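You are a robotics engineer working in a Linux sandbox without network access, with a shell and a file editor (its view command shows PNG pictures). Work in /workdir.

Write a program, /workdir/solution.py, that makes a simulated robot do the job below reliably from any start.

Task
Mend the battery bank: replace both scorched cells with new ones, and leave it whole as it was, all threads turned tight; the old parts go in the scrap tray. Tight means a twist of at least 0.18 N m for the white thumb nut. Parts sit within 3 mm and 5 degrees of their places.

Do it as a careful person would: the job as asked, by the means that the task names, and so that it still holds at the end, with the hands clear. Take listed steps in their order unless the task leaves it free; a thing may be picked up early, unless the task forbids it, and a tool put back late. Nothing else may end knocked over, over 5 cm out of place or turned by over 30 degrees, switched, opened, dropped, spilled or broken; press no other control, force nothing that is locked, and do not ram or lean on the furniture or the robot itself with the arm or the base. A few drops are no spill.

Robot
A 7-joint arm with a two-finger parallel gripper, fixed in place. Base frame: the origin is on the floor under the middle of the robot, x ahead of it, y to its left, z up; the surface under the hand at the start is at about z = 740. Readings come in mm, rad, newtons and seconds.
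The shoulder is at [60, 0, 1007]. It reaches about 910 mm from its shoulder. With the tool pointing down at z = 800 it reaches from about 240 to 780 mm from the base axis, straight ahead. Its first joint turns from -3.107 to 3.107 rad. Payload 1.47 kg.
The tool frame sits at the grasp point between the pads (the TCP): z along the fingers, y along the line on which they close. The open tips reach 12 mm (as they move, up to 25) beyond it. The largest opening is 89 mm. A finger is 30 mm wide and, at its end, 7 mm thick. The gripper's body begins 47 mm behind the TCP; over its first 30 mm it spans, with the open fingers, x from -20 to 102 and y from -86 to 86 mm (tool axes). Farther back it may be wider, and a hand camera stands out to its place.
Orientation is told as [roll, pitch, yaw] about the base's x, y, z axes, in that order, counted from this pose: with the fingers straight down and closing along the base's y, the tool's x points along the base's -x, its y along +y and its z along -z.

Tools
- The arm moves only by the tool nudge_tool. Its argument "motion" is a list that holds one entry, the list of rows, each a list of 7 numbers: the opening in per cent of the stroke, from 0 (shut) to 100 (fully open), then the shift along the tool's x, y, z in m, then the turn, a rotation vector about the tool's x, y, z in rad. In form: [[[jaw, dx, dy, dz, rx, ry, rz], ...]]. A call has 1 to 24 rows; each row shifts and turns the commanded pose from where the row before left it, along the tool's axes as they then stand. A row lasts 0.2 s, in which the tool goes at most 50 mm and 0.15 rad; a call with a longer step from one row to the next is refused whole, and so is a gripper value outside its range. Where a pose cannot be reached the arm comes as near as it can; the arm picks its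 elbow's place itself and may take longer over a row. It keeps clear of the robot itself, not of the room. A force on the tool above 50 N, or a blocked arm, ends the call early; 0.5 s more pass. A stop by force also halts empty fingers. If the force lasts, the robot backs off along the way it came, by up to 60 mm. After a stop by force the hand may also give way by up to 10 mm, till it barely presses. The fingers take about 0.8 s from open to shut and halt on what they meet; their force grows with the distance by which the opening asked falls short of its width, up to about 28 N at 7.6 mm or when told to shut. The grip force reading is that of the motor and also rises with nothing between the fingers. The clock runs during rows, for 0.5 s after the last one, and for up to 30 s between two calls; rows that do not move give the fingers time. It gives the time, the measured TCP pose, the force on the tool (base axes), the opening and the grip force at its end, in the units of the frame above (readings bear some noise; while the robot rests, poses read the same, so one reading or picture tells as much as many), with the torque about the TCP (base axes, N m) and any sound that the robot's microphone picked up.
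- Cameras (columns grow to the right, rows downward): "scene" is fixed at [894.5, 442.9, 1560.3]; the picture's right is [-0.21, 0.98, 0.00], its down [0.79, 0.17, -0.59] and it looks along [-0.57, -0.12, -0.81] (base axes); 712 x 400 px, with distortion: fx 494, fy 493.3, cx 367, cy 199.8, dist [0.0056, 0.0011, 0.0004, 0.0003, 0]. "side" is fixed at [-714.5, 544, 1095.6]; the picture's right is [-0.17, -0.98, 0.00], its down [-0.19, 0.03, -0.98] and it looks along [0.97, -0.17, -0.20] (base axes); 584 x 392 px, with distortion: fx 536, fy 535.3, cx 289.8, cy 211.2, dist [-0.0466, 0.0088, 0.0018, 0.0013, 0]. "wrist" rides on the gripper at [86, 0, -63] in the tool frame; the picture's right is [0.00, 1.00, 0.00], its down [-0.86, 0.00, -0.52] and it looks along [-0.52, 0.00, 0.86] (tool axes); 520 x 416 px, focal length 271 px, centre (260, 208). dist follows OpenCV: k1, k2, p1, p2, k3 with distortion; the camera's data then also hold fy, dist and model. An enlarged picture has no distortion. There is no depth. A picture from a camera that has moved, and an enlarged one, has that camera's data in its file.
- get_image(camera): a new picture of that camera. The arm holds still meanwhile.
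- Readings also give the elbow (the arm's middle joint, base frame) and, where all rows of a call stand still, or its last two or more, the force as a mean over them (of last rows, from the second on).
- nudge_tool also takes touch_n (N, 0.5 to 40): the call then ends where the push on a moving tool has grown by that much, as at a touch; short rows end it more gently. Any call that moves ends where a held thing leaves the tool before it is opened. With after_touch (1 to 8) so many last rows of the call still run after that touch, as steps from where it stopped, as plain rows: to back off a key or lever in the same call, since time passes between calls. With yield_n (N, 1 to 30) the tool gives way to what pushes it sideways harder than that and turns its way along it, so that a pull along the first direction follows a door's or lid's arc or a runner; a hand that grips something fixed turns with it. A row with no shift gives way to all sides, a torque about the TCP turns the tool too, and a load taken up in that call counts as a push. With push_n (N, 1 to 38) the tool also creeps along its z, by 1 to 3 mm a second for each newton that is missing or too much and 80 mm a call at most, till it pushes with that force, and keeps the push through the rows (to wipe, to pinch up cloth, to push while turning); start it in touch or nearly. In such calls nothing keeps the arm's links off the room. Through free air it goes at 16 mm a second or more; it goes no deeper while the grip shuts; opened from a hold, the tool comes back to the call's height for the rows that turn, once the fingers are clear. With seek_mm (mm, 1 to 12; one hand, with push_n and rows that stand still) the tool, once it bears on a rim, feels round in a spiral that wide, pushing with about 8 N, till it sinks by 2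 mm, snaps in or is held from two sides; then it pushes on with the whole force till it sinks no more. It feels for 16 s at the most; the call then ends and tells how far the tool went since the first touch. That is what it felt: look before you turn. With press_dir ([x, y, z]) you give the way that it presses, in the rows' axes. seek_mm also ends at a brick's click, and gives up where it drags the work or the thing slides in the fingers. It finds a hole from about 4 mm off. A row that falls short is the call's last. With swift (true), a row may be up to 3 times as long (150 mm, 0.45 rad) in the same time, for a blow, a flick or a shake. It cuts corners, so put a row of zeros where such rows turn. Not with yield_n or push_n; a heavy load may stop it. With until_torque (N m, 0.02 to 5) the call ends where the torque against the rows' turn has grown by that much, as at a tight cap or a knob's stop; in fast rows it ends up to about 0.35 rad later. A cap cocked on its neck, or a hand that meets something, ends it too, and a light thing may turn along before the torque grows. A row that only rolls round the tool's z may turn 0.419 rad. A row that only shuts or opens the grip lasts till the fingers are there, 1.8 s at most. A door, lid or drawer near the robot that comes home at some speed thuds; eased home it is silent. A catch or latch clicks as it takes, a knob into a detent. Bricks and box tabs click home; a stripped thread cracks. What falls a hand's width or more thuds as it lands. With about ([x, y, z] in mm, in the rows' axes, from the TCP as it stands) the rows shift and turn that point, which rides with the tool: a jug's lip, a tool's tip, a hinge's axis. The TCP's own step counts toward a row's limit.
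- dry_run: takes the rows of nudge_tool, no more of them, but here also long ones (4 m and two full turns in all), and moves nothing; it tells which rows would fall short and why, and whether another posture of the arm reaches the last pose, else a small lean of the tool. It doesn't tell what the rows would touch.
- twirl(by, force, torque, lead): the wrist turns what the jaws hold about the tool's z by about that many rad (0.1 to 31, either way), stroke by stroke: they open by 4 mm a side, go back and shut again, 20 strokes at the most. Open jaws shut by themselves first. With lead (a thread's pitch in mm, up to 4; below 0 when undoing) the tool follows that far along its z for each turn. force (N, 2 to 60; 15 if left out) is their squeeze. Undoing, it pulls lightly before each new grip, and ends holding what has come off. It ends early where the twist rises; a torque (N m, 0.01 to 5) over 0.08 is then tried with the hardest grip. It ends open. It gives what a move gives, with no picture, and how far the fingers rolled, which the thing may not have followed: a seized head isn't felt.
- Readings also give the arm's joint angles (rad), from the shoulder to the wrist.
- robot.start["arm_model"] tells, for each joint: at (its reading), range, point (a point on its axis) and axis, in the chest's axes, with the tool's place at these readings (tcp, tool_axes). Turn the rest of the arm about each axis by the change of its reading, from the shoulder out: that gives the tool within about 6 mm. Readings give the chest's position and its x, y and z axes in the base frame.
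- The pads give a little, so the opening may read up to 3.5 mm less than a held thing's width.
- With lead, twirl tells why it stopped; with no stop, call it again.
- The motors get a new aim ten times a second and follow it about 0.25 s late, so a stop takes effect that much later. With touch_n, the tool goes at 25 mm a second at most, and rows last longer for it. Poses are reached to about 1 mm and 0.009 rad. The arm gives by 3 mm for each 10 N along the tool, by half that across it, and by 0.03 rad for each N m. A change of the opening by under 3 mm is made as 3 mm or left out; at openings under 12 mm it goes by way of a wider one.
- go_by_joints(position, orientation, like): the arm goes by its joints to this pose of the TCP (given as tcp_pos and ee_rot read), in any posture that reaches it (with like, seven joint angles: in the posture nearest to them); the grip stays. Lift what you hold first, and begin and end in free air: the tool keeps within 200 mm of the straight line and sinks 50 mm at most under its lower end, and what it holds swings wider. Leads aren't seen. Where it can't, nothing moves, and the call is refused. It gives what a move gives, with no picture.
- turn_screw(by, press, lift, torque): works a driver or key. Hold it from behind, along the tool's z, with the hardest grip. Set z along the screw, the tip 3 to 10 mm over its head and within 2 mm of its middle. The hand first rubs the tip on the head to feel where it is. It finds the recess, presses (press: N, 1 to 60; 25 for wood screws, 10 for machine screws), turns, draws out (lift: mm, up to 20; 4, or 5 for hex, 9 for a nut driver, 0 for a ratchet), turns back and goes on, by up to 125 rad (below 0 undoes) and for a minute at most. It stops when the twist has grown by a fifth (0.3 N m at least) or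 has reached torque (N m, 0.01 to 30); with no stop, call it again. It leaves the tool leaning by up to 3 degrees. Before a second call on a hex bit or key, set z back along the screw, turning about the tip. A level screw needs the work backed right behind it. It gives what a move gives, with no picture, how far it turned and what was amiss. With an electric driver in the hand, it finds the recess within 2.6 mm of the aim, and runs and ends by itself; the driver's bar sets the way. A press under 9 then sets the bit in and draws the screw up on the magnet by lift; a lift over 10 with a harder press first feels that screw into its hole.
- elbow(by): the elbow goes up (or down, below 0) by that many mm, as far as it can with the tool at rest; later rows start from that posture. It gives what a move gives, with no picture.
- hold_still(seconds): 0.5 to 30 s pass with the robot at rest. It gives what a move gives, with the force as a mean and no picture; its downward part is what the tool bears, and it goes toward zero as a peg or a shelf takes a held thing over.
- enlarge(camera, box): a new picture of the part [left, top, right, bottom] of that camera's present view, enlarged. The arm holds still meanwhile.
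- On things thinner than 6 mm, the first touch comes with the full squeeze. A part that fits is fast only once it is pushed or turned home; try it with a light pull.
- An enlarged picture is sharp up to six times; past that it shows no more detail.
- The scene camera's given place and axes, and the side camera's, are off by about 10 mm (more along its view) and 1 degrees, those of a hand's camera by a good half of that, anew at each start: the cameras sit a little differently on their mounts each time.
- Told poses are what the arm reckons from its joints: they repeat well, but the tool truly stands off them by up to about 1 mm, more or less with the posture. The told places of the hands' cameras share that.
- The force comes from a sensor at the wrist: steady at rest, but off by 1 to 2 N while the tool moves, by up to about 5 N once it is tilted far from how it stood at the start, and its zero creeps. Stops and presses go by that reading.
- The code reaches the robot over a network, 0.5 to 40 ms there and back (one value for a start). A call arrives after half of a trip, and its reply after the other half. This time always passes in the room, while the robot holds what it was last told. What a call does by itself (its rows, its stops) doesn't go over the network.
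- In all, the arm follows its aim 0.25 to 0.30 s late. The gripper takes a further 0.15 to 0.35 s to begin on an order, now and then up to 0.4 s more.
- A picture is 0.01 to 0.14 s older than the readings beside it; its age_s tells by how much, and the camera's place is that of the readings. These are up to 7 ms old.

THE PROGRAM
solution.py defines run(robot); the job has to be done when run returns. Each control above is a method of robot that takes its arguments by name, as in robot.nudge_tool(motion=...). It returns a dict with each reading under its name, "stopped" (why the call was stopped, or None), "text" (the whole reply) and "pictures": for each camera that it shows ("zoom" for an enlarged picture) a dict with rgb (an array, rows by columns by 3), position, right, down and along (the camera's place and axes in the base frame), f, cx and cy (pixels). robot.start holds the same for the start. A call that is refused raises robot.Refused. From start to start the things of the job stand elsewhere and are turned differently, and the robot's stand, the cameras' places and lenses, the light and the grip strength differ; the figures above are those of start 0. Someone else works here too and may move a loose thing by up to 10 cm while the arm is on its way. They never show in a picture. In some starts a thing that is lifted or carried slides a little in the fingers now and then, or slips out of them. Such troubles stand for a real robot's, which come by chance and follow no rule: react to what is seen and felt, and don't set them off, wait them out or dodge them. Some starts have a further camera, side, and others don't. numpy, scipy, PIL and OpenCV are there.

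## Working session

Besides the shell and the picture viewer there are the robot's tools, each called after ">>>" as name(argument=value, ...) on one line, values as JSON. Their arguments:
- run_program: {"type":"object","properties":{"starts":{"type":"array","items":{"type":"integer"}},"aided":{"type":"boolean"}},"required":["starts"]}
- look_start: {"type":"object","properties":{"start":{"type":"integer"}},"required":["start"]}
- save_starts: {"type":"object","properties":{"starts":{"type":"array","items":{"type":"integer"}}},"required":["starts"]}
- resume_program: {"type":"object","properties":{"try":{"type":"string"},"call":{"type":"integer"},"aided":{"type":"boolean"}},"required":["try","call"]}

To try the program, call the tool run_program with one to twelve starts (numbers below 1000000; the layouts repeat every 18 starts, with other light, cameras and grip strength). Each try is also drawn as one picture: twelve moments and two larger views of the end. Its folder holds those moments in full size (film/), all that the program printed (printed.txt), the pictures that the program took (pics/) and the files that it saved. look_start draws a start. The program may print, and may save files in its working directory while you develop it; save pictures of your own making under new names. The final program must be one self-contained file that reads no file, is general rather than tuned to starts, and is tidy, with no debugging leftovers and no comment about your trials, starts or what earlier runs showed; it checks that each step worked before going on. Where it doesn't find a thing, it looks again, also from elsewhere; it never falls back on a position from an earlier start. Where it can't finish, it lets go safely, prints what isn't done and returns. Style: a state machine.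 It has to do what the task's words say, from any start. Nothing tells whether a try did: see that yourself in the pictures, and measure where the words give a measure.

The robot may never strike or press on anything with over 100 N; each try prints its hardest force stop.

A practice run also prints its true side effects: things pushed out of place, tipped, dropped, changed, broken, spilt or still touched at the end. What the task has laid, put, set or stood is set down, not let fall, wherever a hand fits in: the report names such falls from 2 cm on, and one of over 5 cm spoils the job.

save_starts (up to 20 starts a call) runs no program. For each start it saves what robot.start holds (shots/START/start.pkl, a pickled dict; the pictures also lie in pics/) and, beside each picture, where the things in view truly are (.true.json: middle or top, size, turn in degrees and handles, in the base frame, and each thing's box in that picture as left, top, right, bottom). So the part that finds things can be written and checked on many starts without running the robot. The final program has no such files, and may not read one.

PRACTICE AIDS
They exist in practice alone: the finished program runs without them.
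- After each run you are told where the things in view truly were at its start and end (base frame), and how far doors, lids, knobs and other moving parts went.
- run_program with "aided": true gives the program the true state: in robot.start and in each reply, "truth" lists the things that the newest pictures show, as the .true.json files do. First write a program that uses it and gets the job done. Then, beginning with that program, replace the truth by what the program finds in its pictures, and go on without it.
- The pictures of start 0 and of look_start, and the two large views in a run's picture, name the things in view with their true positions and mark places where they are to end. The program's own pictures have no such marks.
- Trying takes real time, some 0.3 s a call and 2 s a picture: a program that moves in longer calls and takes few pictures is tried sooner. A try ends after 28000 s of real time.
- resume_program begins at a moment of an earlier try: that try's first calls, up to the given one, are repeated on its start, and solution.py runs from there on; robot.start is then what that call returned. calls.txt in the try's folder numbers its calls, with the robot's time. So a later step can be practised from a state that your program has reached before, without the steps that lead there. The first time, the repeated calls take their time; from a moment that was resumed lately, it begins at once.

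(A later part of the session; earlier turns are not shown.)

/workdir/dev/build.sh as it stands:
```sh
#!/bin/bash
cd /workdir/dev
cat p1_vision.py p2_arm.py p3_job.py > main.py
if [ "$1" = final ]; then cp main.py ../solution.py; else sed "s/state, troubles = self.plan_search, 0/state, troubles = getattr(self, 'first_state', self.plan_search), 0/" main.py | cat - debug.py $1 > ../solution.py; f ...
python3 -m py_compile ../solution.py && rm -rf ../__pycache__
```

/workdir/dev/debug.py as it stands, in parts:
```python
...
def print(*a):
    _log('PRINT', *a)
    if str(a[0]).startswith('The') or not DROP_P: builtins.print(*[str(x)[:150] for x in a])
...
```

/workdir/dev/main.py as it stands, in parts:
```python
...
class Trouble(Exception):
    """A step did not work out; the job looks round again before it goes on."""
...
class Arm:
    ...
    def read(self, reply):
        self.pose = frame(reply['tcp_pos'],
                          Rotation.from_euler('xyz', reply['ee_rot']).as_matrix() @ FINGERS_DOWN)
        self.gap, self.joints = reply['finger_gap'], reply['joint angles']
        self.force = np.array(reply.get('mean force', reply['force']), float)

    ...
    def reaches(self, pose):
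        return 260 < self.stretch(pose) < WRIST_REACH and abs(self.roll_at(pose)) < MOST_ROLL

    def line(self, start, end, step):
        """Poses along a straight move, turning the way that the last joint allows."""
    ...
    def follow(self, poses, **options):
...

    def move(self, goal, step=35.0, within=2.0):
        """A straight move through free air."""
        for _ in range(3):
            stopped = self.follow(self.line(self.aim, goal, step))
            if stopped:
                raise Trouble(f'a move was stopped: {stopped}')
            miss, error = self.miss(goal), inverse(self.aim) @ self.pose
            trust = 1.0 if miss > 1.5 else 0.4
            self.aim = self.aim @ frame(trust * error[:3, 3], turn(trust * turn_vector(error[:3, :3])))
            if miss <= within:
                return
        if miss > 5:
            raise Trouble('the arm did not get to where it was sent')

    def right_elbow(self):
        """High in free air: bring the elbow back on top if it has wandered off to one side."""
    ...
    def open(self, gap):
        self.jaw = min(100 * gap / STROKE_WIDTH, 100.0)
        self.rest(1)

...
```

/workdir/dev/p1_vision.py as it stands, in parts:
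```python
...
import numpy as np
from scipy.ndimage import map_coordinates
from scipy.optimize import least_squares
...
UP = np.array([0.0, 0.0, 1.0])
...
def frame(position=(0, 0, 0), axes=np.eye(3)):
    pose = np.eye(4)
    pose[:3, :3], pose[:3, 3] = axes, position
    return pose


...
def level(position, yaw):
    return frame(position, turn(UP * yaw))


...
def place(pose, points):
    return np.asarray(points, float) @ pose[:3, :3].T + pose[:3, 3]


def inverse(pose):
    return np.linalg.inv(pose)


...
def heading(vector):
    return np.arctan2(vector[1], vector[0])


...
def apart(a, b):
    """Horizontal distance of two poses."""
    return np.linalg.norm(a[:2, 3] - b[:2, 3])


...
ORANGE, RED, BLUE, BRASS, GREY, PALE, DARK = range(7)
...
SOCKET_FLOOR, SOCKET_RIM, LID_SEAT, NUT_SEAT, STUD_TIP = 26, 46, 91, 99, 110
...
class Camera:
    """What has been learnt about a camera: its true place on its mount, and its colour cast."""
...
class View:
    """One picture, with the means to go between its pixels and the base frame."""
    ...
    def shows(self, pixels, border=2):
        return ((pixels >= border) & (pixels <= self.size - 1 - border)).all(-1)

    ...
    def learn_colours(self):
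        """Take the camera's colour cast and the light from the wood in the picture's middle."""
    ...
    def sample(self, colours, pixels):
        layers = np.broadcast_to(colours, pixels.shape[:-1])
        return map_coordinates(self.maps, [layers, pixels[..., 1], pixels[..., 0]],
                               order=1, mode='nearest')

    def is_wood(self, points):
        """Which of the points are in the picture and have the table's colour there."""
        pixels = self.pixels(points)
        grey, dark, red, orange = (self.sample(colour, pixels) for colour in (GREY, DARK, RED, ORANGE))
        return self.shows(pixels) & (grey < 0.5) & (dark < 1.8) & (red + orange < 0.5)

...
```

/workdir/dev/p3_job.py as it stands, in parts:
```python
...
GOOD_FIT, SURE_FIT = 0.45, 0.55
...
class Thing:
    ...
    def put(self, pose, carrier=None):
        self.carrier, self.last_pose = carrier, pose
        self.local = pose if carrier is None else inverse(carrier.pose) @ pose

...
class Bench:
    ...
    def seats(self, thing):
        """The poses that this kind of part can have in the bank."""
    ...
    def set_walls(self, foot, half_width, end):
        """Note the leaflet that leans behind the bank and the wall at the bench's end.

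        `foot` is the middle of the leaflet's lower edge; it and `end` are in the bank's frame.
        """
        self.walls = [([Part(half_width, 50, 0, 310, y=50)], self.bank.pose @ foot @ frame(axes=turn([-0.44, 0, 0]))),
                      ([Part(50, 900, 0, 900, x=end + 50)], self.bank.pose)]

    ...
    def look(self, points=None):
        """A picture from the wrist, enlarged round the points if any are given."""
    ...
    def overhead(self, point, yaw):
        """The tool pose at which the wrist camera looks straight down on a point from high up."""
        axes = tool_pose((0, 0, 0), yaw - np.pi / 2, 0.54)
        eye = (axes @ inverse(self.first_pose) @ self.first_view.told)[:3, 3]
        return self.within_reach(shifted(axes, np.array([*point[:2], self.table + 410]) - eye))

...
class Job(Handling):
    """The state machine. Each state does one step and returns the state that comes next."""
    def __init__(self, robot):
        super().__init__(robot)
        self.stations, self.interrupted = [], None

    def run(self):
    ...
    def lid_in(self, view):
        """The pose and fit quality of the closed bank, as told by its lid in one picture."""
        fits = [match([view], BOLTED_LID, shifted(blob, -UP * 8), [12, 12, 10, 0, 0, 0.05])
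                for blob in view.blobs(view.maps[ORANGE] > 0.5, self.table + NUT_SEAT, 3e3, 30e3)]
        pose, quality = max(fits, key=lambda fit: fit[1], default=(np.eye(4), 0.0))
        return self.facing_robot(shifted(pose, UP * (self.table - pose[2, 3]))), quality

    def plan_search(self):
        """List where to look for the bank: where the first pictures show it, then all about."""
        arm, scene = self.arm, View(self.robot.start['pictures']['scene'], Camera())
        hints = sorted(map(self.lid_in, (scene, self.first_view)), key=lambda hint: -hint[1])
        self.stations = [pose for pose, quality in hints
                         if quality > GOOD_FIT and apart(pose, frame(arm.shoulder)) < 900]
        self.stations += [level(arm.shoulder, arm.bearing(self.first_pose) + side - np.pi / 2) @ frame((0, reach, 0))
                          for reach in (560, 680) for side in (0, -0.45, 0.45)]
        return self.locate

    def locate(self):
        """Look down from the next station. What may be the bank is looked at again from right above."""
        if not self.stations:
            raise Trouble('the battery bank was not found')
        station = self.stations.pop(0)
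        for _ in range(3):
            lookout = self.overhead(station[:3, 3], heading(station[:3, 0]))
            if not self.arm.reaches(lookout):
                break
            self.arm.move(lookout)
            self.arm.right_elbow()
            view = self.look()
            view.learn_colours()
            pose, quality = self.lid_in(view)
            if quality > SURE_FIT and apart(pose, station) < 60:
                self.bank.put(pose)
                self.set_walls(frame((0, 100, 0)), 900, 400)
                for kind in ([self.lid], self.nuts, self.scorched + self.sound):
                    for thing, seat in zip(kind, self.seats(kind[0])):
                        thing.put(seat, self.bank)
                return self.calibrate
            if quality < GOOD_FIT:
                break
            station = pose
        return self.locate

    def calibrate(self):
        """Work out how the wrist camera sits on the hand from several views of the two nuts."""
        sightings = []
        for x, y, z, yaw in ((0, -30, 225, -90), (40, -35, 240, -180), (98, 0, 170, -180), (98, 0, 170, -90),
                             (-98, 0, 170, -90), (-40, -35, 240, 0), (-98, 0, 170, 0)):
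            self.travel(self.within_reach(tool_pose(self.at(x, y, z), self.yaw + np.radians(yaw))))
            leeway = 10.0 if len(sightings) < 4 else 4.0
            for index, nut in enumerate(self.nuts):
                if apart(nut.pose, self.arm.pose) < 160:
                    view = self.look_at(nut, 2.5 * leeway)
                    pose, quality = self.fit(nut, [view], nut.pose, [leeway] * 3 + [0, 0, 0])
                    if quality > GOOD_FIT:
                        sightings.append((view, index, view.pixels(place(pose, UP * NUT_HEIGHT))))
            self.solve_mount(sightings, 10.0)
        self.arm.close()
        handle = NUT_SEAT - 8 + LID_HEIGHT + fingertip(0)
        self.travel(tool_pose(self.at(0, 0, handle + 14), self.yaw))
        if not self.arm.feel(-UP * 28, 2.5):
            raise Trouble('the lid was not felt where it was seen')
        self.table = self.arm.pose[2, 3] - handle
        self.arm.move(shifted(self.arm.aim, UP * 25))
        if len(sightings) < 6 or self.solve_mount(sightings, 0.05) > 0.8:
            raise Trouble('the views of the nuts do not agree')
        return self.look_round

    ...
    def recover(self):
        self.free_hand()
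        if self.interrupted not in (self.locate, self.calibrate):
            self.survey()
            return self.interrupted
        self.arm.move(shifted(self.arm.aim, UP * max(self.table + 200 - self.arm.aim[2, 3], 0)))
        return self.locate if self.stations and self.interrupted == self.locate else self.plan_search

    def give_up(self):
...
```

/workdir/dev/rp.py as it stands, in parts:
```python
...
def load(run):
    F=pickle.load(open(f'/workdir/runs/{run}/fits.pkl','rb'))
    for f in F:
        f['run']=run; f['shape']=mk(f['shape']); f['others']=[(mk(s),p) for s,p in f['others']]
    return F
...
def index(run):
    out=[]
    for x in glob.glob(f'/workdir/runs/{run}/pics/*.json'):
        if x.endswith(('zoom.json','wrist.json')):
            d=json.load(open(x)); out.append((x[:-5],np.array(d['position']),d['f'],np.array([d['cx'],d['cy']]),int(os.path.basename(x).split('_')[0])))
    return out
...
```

```bash
cd /workdir/dev; python3 - <<'E'
s=open('p3_job.py').read()
a=s.index("    def plan_search(self):"); b=s.index("    def calibrate(self):")
new='''    def plan_search(self):
        """Begin the search for the bank with what all the cameras showed at the start."""
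        self.search_views = [View(picture, Camera()) for picture in self.robot.start['pictures'].values()]
        self.searched = []
        return self.locate

    def next_station(self):
        """The likeliest place of the bank that has not been searched, or None.

        That is where the pictures so far show the lid's colour, or else amid bare table. No other
        place is tried, for a wall may stand there.
        """
        x, y = np.meshgrid(*[np.arange(-900, 901, 10.0)] * 2)
        grid = np.stack([x, y, 0 * x], -1) + [*self.arm.shoulder[:2], self.table]
        orange = sum(view.is_orange(grid + UP * NUT_SEAT) * 1.0 for view in self.search_views)
        wood = np.any([view.is_wood(grid) for view in self.search_views], axis=0) * 1.0
        scores = (10 * gaussian_filter(orange, 4) + gaussian_filter(wood, 10)) * (np.abs(np.hypot(x, y) - 580) < 160)
        for station in self.searched:
            scores *= np.linalg.norm(grid - station[:3, 3], axis=-1) > 150
        spot = grid.reshape(-1, 3)[scores.argmax()]
        return level(spot, heading(spot - self.arm.shoulder) - np.pi / 2) if scores.max() > 0.75 else None

    def locate(self):
        """Look down from the next station. What may be the bank is looked at again from right above."""
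        station = self.next_station()
        if station is None:
            raise Trouble('the battery bank was not found')
        self.searched.append(station)
        for _ in range(3):
            lookout = self.overhead(station[:3, 3], heading(station[:3, 0]))
            if not self.arm.reaches(lookout):
                break
            self.arm.move(lookout, touch_n=12.0)
            self.arm.right_elbow()
            view = self.look()
            view.learn_colours()
            self.search_views.append(view)
            pose, quality = self.lid_in(view)
            if quality > SURE_FIT and apart(pose, station) < 60:
                self.bank.put(pose)
                self.set_walls(frame((0, 100, 0)), 900, 400)
                for kind in ([self.lid], self.nuts, self.scorched + self.sound):
                    for thing, seat in zip(kind, self.seats(kind[0])):
                        thing.put(seat, self.bank)
                return self.calibrate
            if quality < GOOD_FIT:
                break
            station = pose
        return self.locate

'''
s=s[:a]+new+s[b:]
s=s.replace("        self.stations, self.interrupted = [], None\n","        self.search_views, self.searched, self.interrupted = [], [], None\n")
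s=s.replace("        return self.locate if self.stations and self.interrupted == self.locate else self.plan_search\n",
"        return self.locate if self.interrupted == self.locate and self.next_station() is not None else self.plan_search\n")
open('p3_job.py','w').write(s)
s=open('p1_vision.py').read()
s=s.replace("from scipy.ndimage import map_coordinates","from scipy.ndimage import gaussian_filter, map_coordinates")
s=s.replace('''    def is_wood(self, points):''','''    def is_orange(self, points):
        """Which of the points are in the picture and have the lid's colour there."""
        pixels = self.pixels(points)
        return self.shows(pixels) & (self.sample(ORANGE, pixels) > 0.5)

    def is_wood(self, points):''')
open('p1_vision.py','w').write(s)
s=open('p2_arm.py').read()
s=s.replace('''    def move(self, goal, step=35.0, within=2.0):
        """A straight move through free air."""
        for _ in range(3):
            stopped = self.follow(self.line(self.aim, goal, step))''','''    def move(self, goal, step=35.0, within=2.0, **options):
        """A straight move through free air."""
        for _ in range(3):
            stopped = self.follow(self.line(self.aim, goal, step), **options)''')
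open('p2_arm.py','w').write(s)
E
./build.sh final
cat > t17.py <<'E'
import pickle,glob,numpy as np,re,sys,copy
import main as M
from main import *
L=pickle.load(open('layouts.pkl','rb'))
S={}
for f in glob.glob('/workdir/runs/*/start.pkl'): S[int(f.split('start')[1][:-1])]=f
for f in glob.glob('/workdir/shots/*/start.pkl'): S[int(f.split('/')[-2])]=f
print(len(S))
for cams in (('scene','wrist','side'),('scene','wrist'),('scene',),('wrist',)):
    D=[];bad=[];W=[]
    for n in sorted(S):
        s=pickle.load(open(S[n],'rb')); B=L[n%18][2]
        class R: start=s; Refused=Exception
        j=Job(R()); j.plan_search()
        j.search_views=[v for v,k in zip(j.search_views,s['pictures']) if k in cams]
        out=[]
        for k in range(6):
            st=j.next_station()
            if st is None: break
            j.searched.append(st); out.append(np.round(place(inverse(B),st[:3,3])[:2]).astype(int).tolist())
        d=np.hypot(*out[0]) if out else 9999; D.append(d)
        W.append((max([o[0] for o in out],default=0),n,len(out)))
        if d>110: bad.append((n,out[:3]))
    print(cams,'median',np.median(D).round(),'n bad',len(bad),bad[:12] if len(cams)>1 or cams==('scene',) else [b for b in bad if b[1]][:12]); print('   most x',sorted(W)[-6:])
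E
time python3 t17.py
```

```text
104
('scene', 'wrist', 'side') median 15.0 n bad 0 []
   most x [(332, 42, 6), (332, 134, 5), (333, 68, 6), (340, 129, 6), (350, 125, 6), (375, 32, 6)]
('scene', 'wrist') median 19.0 n bad 0 []
   most x [(347, 31, 6), (347, 32, 6), (350, 129, 6), (354, 14, 6), (370, 125, 6), (390, 118, 6)]
('scene',) median 21.0 n bad 0 []
   most x [(361, 51, 6), (369, 40, 5), (374, 137, 6), (375, 42, 6), (383, 2, 6), (390, 28, 6)]
('wrist',) median 21.0 n bad 18 [(10, [[305, -19], [177, 108], [142, -40]]), (13, [[121, -19], [269, -55], [305, 94]]), (14, [[227, 57], [241, -98]]), (28, [[305, 9], [283, 158]]), (33, [[298, 23], [262, 172], [156, -33]]), (51, [[114, -33], [262, -69], [375, 30]]), (52, [[141, 107], [85, -34], [233, -55]]), (54, [[191, 115], [120, -27], [269, -62]]), (58, [[234, -62], [347, 37]]), (66, [[120, -19], [282, -26], [176, 122]]), (108, [[177, 100], [120, -41], [269, -76]]), (117, [[120, 171], [110, 1], [260, -19]])]
   most x [(368, 114, 3), (370, 39, 4), (375, 51, 3), (390, 31, 5), (410, 117, 5), (418, 13, 4)]
real	1m28.581s
user	1m27.591s
sys	0m0.526s
```

```bash
cd /workdir/dev; sed -i 's/if scores.max() > 0.75 else None/if scores.max() > 0.85 else None/' p3_job.py; ./build.sh final; awk 'length>120{print FILENAME": "FNR": "length}' p1_vision.py p2_arm.py p3_job.py
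```

```text
(no output)
```

>>> run_program(starts=[108,111,112,113,114,117])

```text
start 108: the program ran to its end; ended at 840 s after 606 calls; force stops 0; side effects: none; picture: runs/035_start108/film.png
truly, at the start (base frame, mm): blue cell middle [378.0, 470.0, 798.0], turned -45.0 degrees; blue cell middle [566.0, 353.0, 772.0], turned 104.0 degrees; blue cell middle [414.0, 433.0, 798.0], turned -45.0 degrees; blue cell middle [433.0, 414.0, 798.0], turned -45.0 degrees; blue cell middle [622.0, 177.0, 772.0], turned 6.0 degrees; blue cell middle [470.0, 378.0, 798.0], turned -45.0 degrees; orange contact lid middle [424.0, 424.0, 844.0], turned -45.0 degrees; white thumb nut middle [354.0, 493.0, 846.0], turned -45.0 degrees; white thumb nut middle [493.0, 354.0, 846.0], turned -45.0 degrees; scorched cell middle [396.0, 451.0, 798.0], turned -45.0 degrees; scorched cell middle [451.0, 396.0, 798.0], turned -45.0 degrees; scrap tray top [268.0, 579.0, 744.0], turned -45.0 degrees
truly, at the end (base frame, mm): blue cell middle [377.0, 469.0, 798.0], turned -45.0 degrees; blue cell middle [395.0, 451.0, 798.0], turned -75.0 degrees; blue cell middle [414.0, 432.0, 798.0], turned -45.0 degrees; blue cell middle [432.0, 414.0, 798.0], turned -45.0 degrees; blue cell middle [451.0, 396.0, 798.0], turned 6.0 degrees; blue cell middle [469.0, 377.0, 798.0], turned -45.0 degrees; orange contact lid middle [422.0, 423.0, 844.0], turned -45.0 degrees; white thumb nut middle [353.0, 492.0, 846.0], turned -88.0 degrees; white thumb nut middle [492.0, 354.0, 846.0], turned -71.0 degrees; scorched cell middle [279.0, 540.0, 776.0], turned -45.0 degrees; scorched cell middle [262.0, 556.0, 776.0], turned -45.0 degrees; scrap tray top [268.0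, 579.0, 744.0], turned -45.0 degrees; cell holder middle [579.0, 268.0, 750.0], turned -45.0 degrees; battery bank case middle [423.0, 423.0, 795.0], turned -45.0 degrees; leaflet middle [645.0, 570.0, 873.0], turned -55.0 degrees
fit_cell: a move was stopped: stopped in row 9: the held thing left the tool; the commanded pose is now the measured one
The battery bank is mended.

start 111: the program ran to its end; ended at 828 s after 572 calls; force stops 0; side effects: none; picture: runs/035_start111/film.png
truly, at the start (base frame, mm): blue cell middle [749.0, 65.0, 798.0], turned -90.0 degrees; blue cell middle [647.0, -62.0, 772.0], turned 144.0 degrees; blue cell middle [749.0, 13.0, 798.0], turned -90.0 degrees; blue cell middle [749.0, -13.0, 798.0], turned -90.0 degrees; blue cell middle [873.0, -162.0, 772.0], turned 130.0 degrees; blue cell middle [749.0, -65.0, 798.0], turned -90.0 degrees; orange contact lid middle [749.0, 0.0, 844.0], turned -90.0 degrees; white thumb nut middle [749.0, 98.0, 846.0], turned -90.0 degrees; white thumb nut middle [749.0, -98.0, 846.0], turned -90.0 degrees; scorched cell middle [749.0, 39.0, 798.0], turned -90.0 degrees; scorched cell middle [749.0, -39.0, 798.0], turned -90.0 degrees; scrap tray top [749.0, 220.0, 744.0], turned -90.0 degrees; white patch lead middle [629.0, 413.0, 742.0]; white plug middle [608.0, 515.0, 746.0], turned -180.0 degrees; white plug middle [650.0, 515.0, 746.0], turned 0.0 degrees; scrap tray middle [749.0, 220.0, 755.0], turned -90.0 degrees
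truly, at the end (base frame, mm): blue cell middle [748.0, 66.0, 798.0], turned -90.0 degrees; blue cell middle [748.0, -39.0, 798.0], turned 144.0 degrees; blue cell middle [748.0, 14.0, 798.0], turned -90.0 degrees; blue cell middle [748.0, -12.0, 798.0], turned -90.0 degrees; blue cell middle [749.0, 39.0, 798.0], turned 159.0 degrees; blue cell middle [748.0, -64.0, 798.0], turned -90.0 degrees; orange contact lid middle [749.0, 1.0, 844.0], turned -90.0 degrees; white thumb nut middle [749.0, 99.0, 846.0], turned -138.0 degrees; white thumb nut middle [748.0, -97.0, 846.0], turned -111.0 degrees; scorched cell middle [729.0, 186.0, 776.0], turned -90.0 degrees; scorched cell middle [729.0, 208.0, 776.0], turned -90.0 degrees; scrap tray top [749.0, 220.0, 744.0], turned -90.0 degrees; cell holder middle [749.0, -220.0, 750.0], turned -90.0 degrees; battery bank case middle [748.0, 1.0, 795.0], turned -90.0 degrees
The battery bank is mended.

start 112: the program ran to its end; ended at 803 s after 569 calls; force stops 0; side effects: none; picture: runs/035_start112/film.png
truly, at the start (base frame, mm): blue cell middle [342.0, 505.0, 798.0], turned -45.0 degrees; blue cell middle [588.0, 178.0, 772.0], turned 42.0 degrees; blue cell middle [379.0, 468.0, 798.0], turned -45.0 degrees; blue cell middle [397.0, 450.0, 798.0], turned -45.0 degrees; blue cell middle [634.0, 266.0, 772.0], turned -26.0 degrees; blue cell middle [434.0, 413.0, 798.0], turned -45.0 degrees; orange contact lid middle [388.0, 459.0, 844.0], turned -45.0 degrees; white thumb nut middle [319.0, 528.0, 846.0], turned -45.0 degrees; white thumb nut middle [458.0, 390.0, 846.0], turned -45.0 degrees; scorched cell middle [361.0, 486.0, 798.0], turned -45.0 degrees; scorched cell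 middle [416.0, 431.0, 798.0], turned -45.0 degrees; scrap tray top [278.0, 619.0, 744.0], turned -137.0 degrees; battery bank case middle [388.0, 459.0, 795.0], turned -45.0 degrees; cell holder middle [544.0, 303.0, 750.0], turned -45.0 degrees; scrap tray middle [278.0, 619.0, 755.0], turned -137.0 degrees; leaflet middle [575.0, 657.0, 873.0], turned -47.0 degrees
truly, at the end (base frame, mm): blue cell middle [342.0, 504.0, 798.0], turned -45.0 degrees; blue cell middle [416.0, 430.0, 798.0], turned 41.0 degrees; blue cell middle [378.0, 467.0, 798.0], turned -45.0 degrees; blue cell middle [397.0, 449.0, 798.0], turned -45.0 degrees; blue cell middle [360.0, 486.0, 798.0], turned -23.0 degrees; blue cell middle [433.0, 412.0, 798.0], turned -45.0 degrees; orange contact lid middle [388.0, 458.0, 844.0], turned -45.0 degrees; white thumb nut middle [318.0, 527.0, 846.0], turned -91.0 degrees; white thumb nut middle [457.0, 389.0, 846.0], turned -74.0 degrees; scorched cell middle [266.0, 578.0, 776.0], turned -45.0 degrees; scorched cell middle [243.0, 602.0, 776.0], turned -45.0 degrees; scrap tray top [278.0, 619.0, 744.0], turned -137.0 degrees; cell holder middle [544.0, 303.0, 750.0], turned -45.0 degrees; battery bank case middle [387.0, 458.0, 795.0], turned -45.0 degrees; leaflet middle [575.0, 657.0, 873.0], turned -47.0 degrees
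The battery bank is mended.

start 113: the program ran to its end; ended at 813 s after 561 calls; force stops 0; side effects: none; picture: runs/035_start113/film.png
truly, at the start (base frame, mm): blue cell middle [342.0, 576.0, 798.0], turned -45.0 degrees; blue cell middle [683.0, 466.0, 772.0], turned 179.0 degrees; blue cell middle [379.0, 539.0, 798.0], turned -45.0 degrees; blue cell middle [397.0, 520.0, 798.0], turned -45.0 degrees; blue cell middle [590.0, 502.0, 772.0], turned -173.0 degrees; blue cell middle [434.0, 484.0, 798.0], turned -45.0 degrees; orange contact lid middle [388.0, 530.0, 844.0], turned -45.0 degrees; white thumb nut middle [319.0, 599.0, 846.0], turned -45.0 degrees; white thumb nut middle [458.0, 460.0, 846.0], turned -45.0 degrees; scorched cell middle [361.0, 557.0, 798.0], turned -45.0 degrees; scorched cell middle [416.0, 502.0, 798.0], turned -45.0 degrees; scrap tray top [233.0, 685.0, 744.0], turned -45.0 degrees; white patch lead middle [12.0, 737.0, 742.0]
truly, at the end (base frame, mm): blue cell middle [341.0, 575.0, 798.0], turned -45.0 degrees; blue cell middle [360.0, 556.0, 798.0], turned 128.0 degrees; blue cell middle [378.0, 538.0, 798.0], turned -45.0 degrees; blue cell middle [396.0, 519.0, 798.0], turned -45.0 degrees; blue cell middle [415.0, 501.0, 798.0], turned 157.0 degrees; blue cell middle [433.0, 483.0, 798.0], turned -45.0 degrees; orange contact lid middle [388.0, 529.0, 844.0], turned -45.0 degrees; white thumb nut middle [318.0, 598.0, 846.0], turned -96.0 degrees; white thumb nut middle [456.0, 459.0, 846.0], turned -78.0 degrees; scorched cell middle [243.0, 647.0, 776.0], turned -45.0 degrees; scorched cell middle [227.0, 663.0, 776.0], turned -45.0 degrees; scrap tray top [233.0, 685.0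, 744.0], turned -45.0 degrees; cell holder middle [544.0, 374.0, 750.0], turned -45.0 degrees; battery bank case middle [387.0, 529.0, 795.0], turned -45.0 degrees
The battery bank is mended.

start 114: the program ran to its end; ended at 956 s after 696 calls; force stops 0; side effects: none; picture: runs/035_start114/film.png
truly, at the start (base frame, mm): blue cell middle [378.0, 470.0, 798.0], turned -45.0 degrees; blue cell middle [674.0, 218.0, 772.0], turned 38.0 degrees; blue cell middle [414.0, 433.0, 798.0], turned -45.0 degrees; blue cell middle [433.0, 414.0, 798.0], turned -45.0 degrees; blue cell middle [551.0, 231.0, 772.0], turned -40.0 degrees; blue cell middle [470.0, 378.0, 798.0], turned -45.0 degrees; orange contact lid middle [424.0, 424.0, 844.0], turned -45.0 degrees; white thumb nut middle [354.0, 493.0, 846.0], turned -45.0 degrees; white thumb nut middle [493.0, 354.0, 846.0], turned -45.0 degrees; scorched cell middle [396.0, 451.0, 798.0], turned -45.0 degrees; scorched cell middle [451.0, 396.0, 798.0], turned -45.0 degrees; scrap tray top [268.0, 579.0, 744.0], turned -45.0 degrees
truly, at the end (base frame, mm): blue cell middle [377.0, 469.0, 798.0], turned -45.0 degrees; blue cell middle [395.0, 450.0, 798.0], turned 37.0 degrees; blue cell middle [413.0, 432.0, 798.0], turned -45.0 degrees; blue cell middle [431.0, 413.0, 798.0], turned -45.0 degrees; blue cell middle [450.0, 395.0, 798.0], turned -40.0 degrees; blue cell middle [468.0, 376.0, 798.0], turned -45.0 degrees; orange contact lid middle [422.0, 422.0, 844.0], turned -45.0 degrees; white thumb nut middle [353.0, 492.0, 846.0], turned -88.0 degrees; white thumb nut middle [491.0, 353.0, 846.0], turned -57.0 degrees; scorched cell middle [279.0, 539.0, 776.0],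 turned -45.0 degrees; scorched cell middle [263.0, 556.0, 776.0], turned -45.0 degrees; scrap tray top [268.0, 579.0, 744.0], turned -45.0 degrees; battery bank case middle [422.0, 423.0, 795.0], turned -45.0 degrees; cell holder middle [579.0, 268.0, 750.0], turned -45.0 degrees; scrap tray middle [268.0, 579.0, 755.0], turned -45.0 degrees; leaflet middle [544.0, 629.0, 873.0], turned -54.0 degrees
fit_nut: the thumb nut is not where it was
fit_nut: a move was stopped: stopped in row 3: the held thing left the tool; the commanded pose is now the measured one
The battery bank is mended.

start 117: the program ran to its end; ended at 772 s after 550 calls; force stops 0; side effects: none; picture: runs/035_start117/film.png
truly, at the start (base frame, mm): blue cell middle [549.0, 165.0, 798.0], turned -90.0 degrees; blue cell middle [410.0, -137.0, 772.0], turned 62.0 degrees; blue cell middle [549.0, 113.0, 798.0], turned -90.0 degrees; blue cell middle [549.0, 87.0, 798.0], turned -90.0 degrees; blue cell middle [666.0, -135.0, 772.0], turned -162.0 degrees; blue cell middle [549.0, 35.0, 798.0], turned -90.0 degrees; orange contact lid middle [549.0, 100.0, 844.0], turned -90.0 degrees; white thumb nut middle [549.0, 198.0, 846.0], turned -90.0 degrees; white thumb nut middle [549.0, 2.0, 846.0], turned -90.0 degrees; scorched cell middle [549.0, 139.0, 798.0], turned -90.0 degrees; scorched cell middle [549.0, 61.0, 798.0], turned -90.0 degrees; scrap tray top [549.0, 320.0, 744.0], turned -90.0 degrees; cell holder middle [549.0, -120.0, 750.0], turned -90.0 degrees
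truly, at the end (base frame, mm): blue cell middle [548.0, 165.0, 798.0], turned -90.0 degrees; blue cell middle [547.0, 61.0, 798.0], turned 61.0 degrees; blue cell middle [548.0, 113.0, 798.0], turned -90.0 degrees; blue cell middle [548.0, 87.0, 798.0], turned -90.0 degrees; blue cell middle [548.0, 139.0, 798.0], turned -162.0 degrees; blue cell middle [547.0, 35.0, 798.0], turned -90.0 degrees; orange contact lid middle [548.0, 100.0, 844.0], turned -90.0 degrees; white thumb nut middle [548.0, 198.0, 846.0], turned -141.0 degrees; white thumb nut middle [547.0, 2.0, 846.0], turned -121.0 degrees; scorched cell middle [529.0, 284.0, 776.0], turned -90.0 degrees; scorched cell middle [529.0, 306.0, 776.0], turned -90.0 degrees; scrap tray top [549.0, 320.0, 744.0], turned -90.0 degrees; cell holder middle [549.0, -120.0, 750.0], turned -90.0 degrees; battery bank case middle [548.0, 100.0, 795.0], turned -90.0 degrees; leaflet middle [792.0, 147.0, 873.0], turned -71.0 degrees
The battery bank is mended.
```

```bash
cd /workdir/runs/035_start114; ls pics | grep wrist.png | tr '\n' ' '; python3 - <<'E'
import glob,cv2,numpy as np
f=sorted(glob.glob('pics/*_wrist.png'))
ims=[cv2.putText(cv2.imread(x),x[5:8],(5,25),0,0.8,(255,255,255),2) for x in f[-8:]]
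cv2.imwrite('/tmp/m.png',cv2.resize(np.vstack([np.hstack(ims[:4]),np.hstack(ims[4:])]),None,fx=0.8,fy=0.8))
E
```

```text
000_wrist.png 003_wrist.png 041_wrist.png 048_wrist.png 075_wrist.png 090_wrist.png 353_wrist.png 400_wrist.png 405_wrist.png 420_wrist.png 429_wrist.png 466_wrist.png 491_wrist.png 618_wrist.png 626_wrist.png 639_wrist.png 642_wrist.png 736_wrist.png 745_wrist.png 748_wrist.png 751_wrist.png 
```

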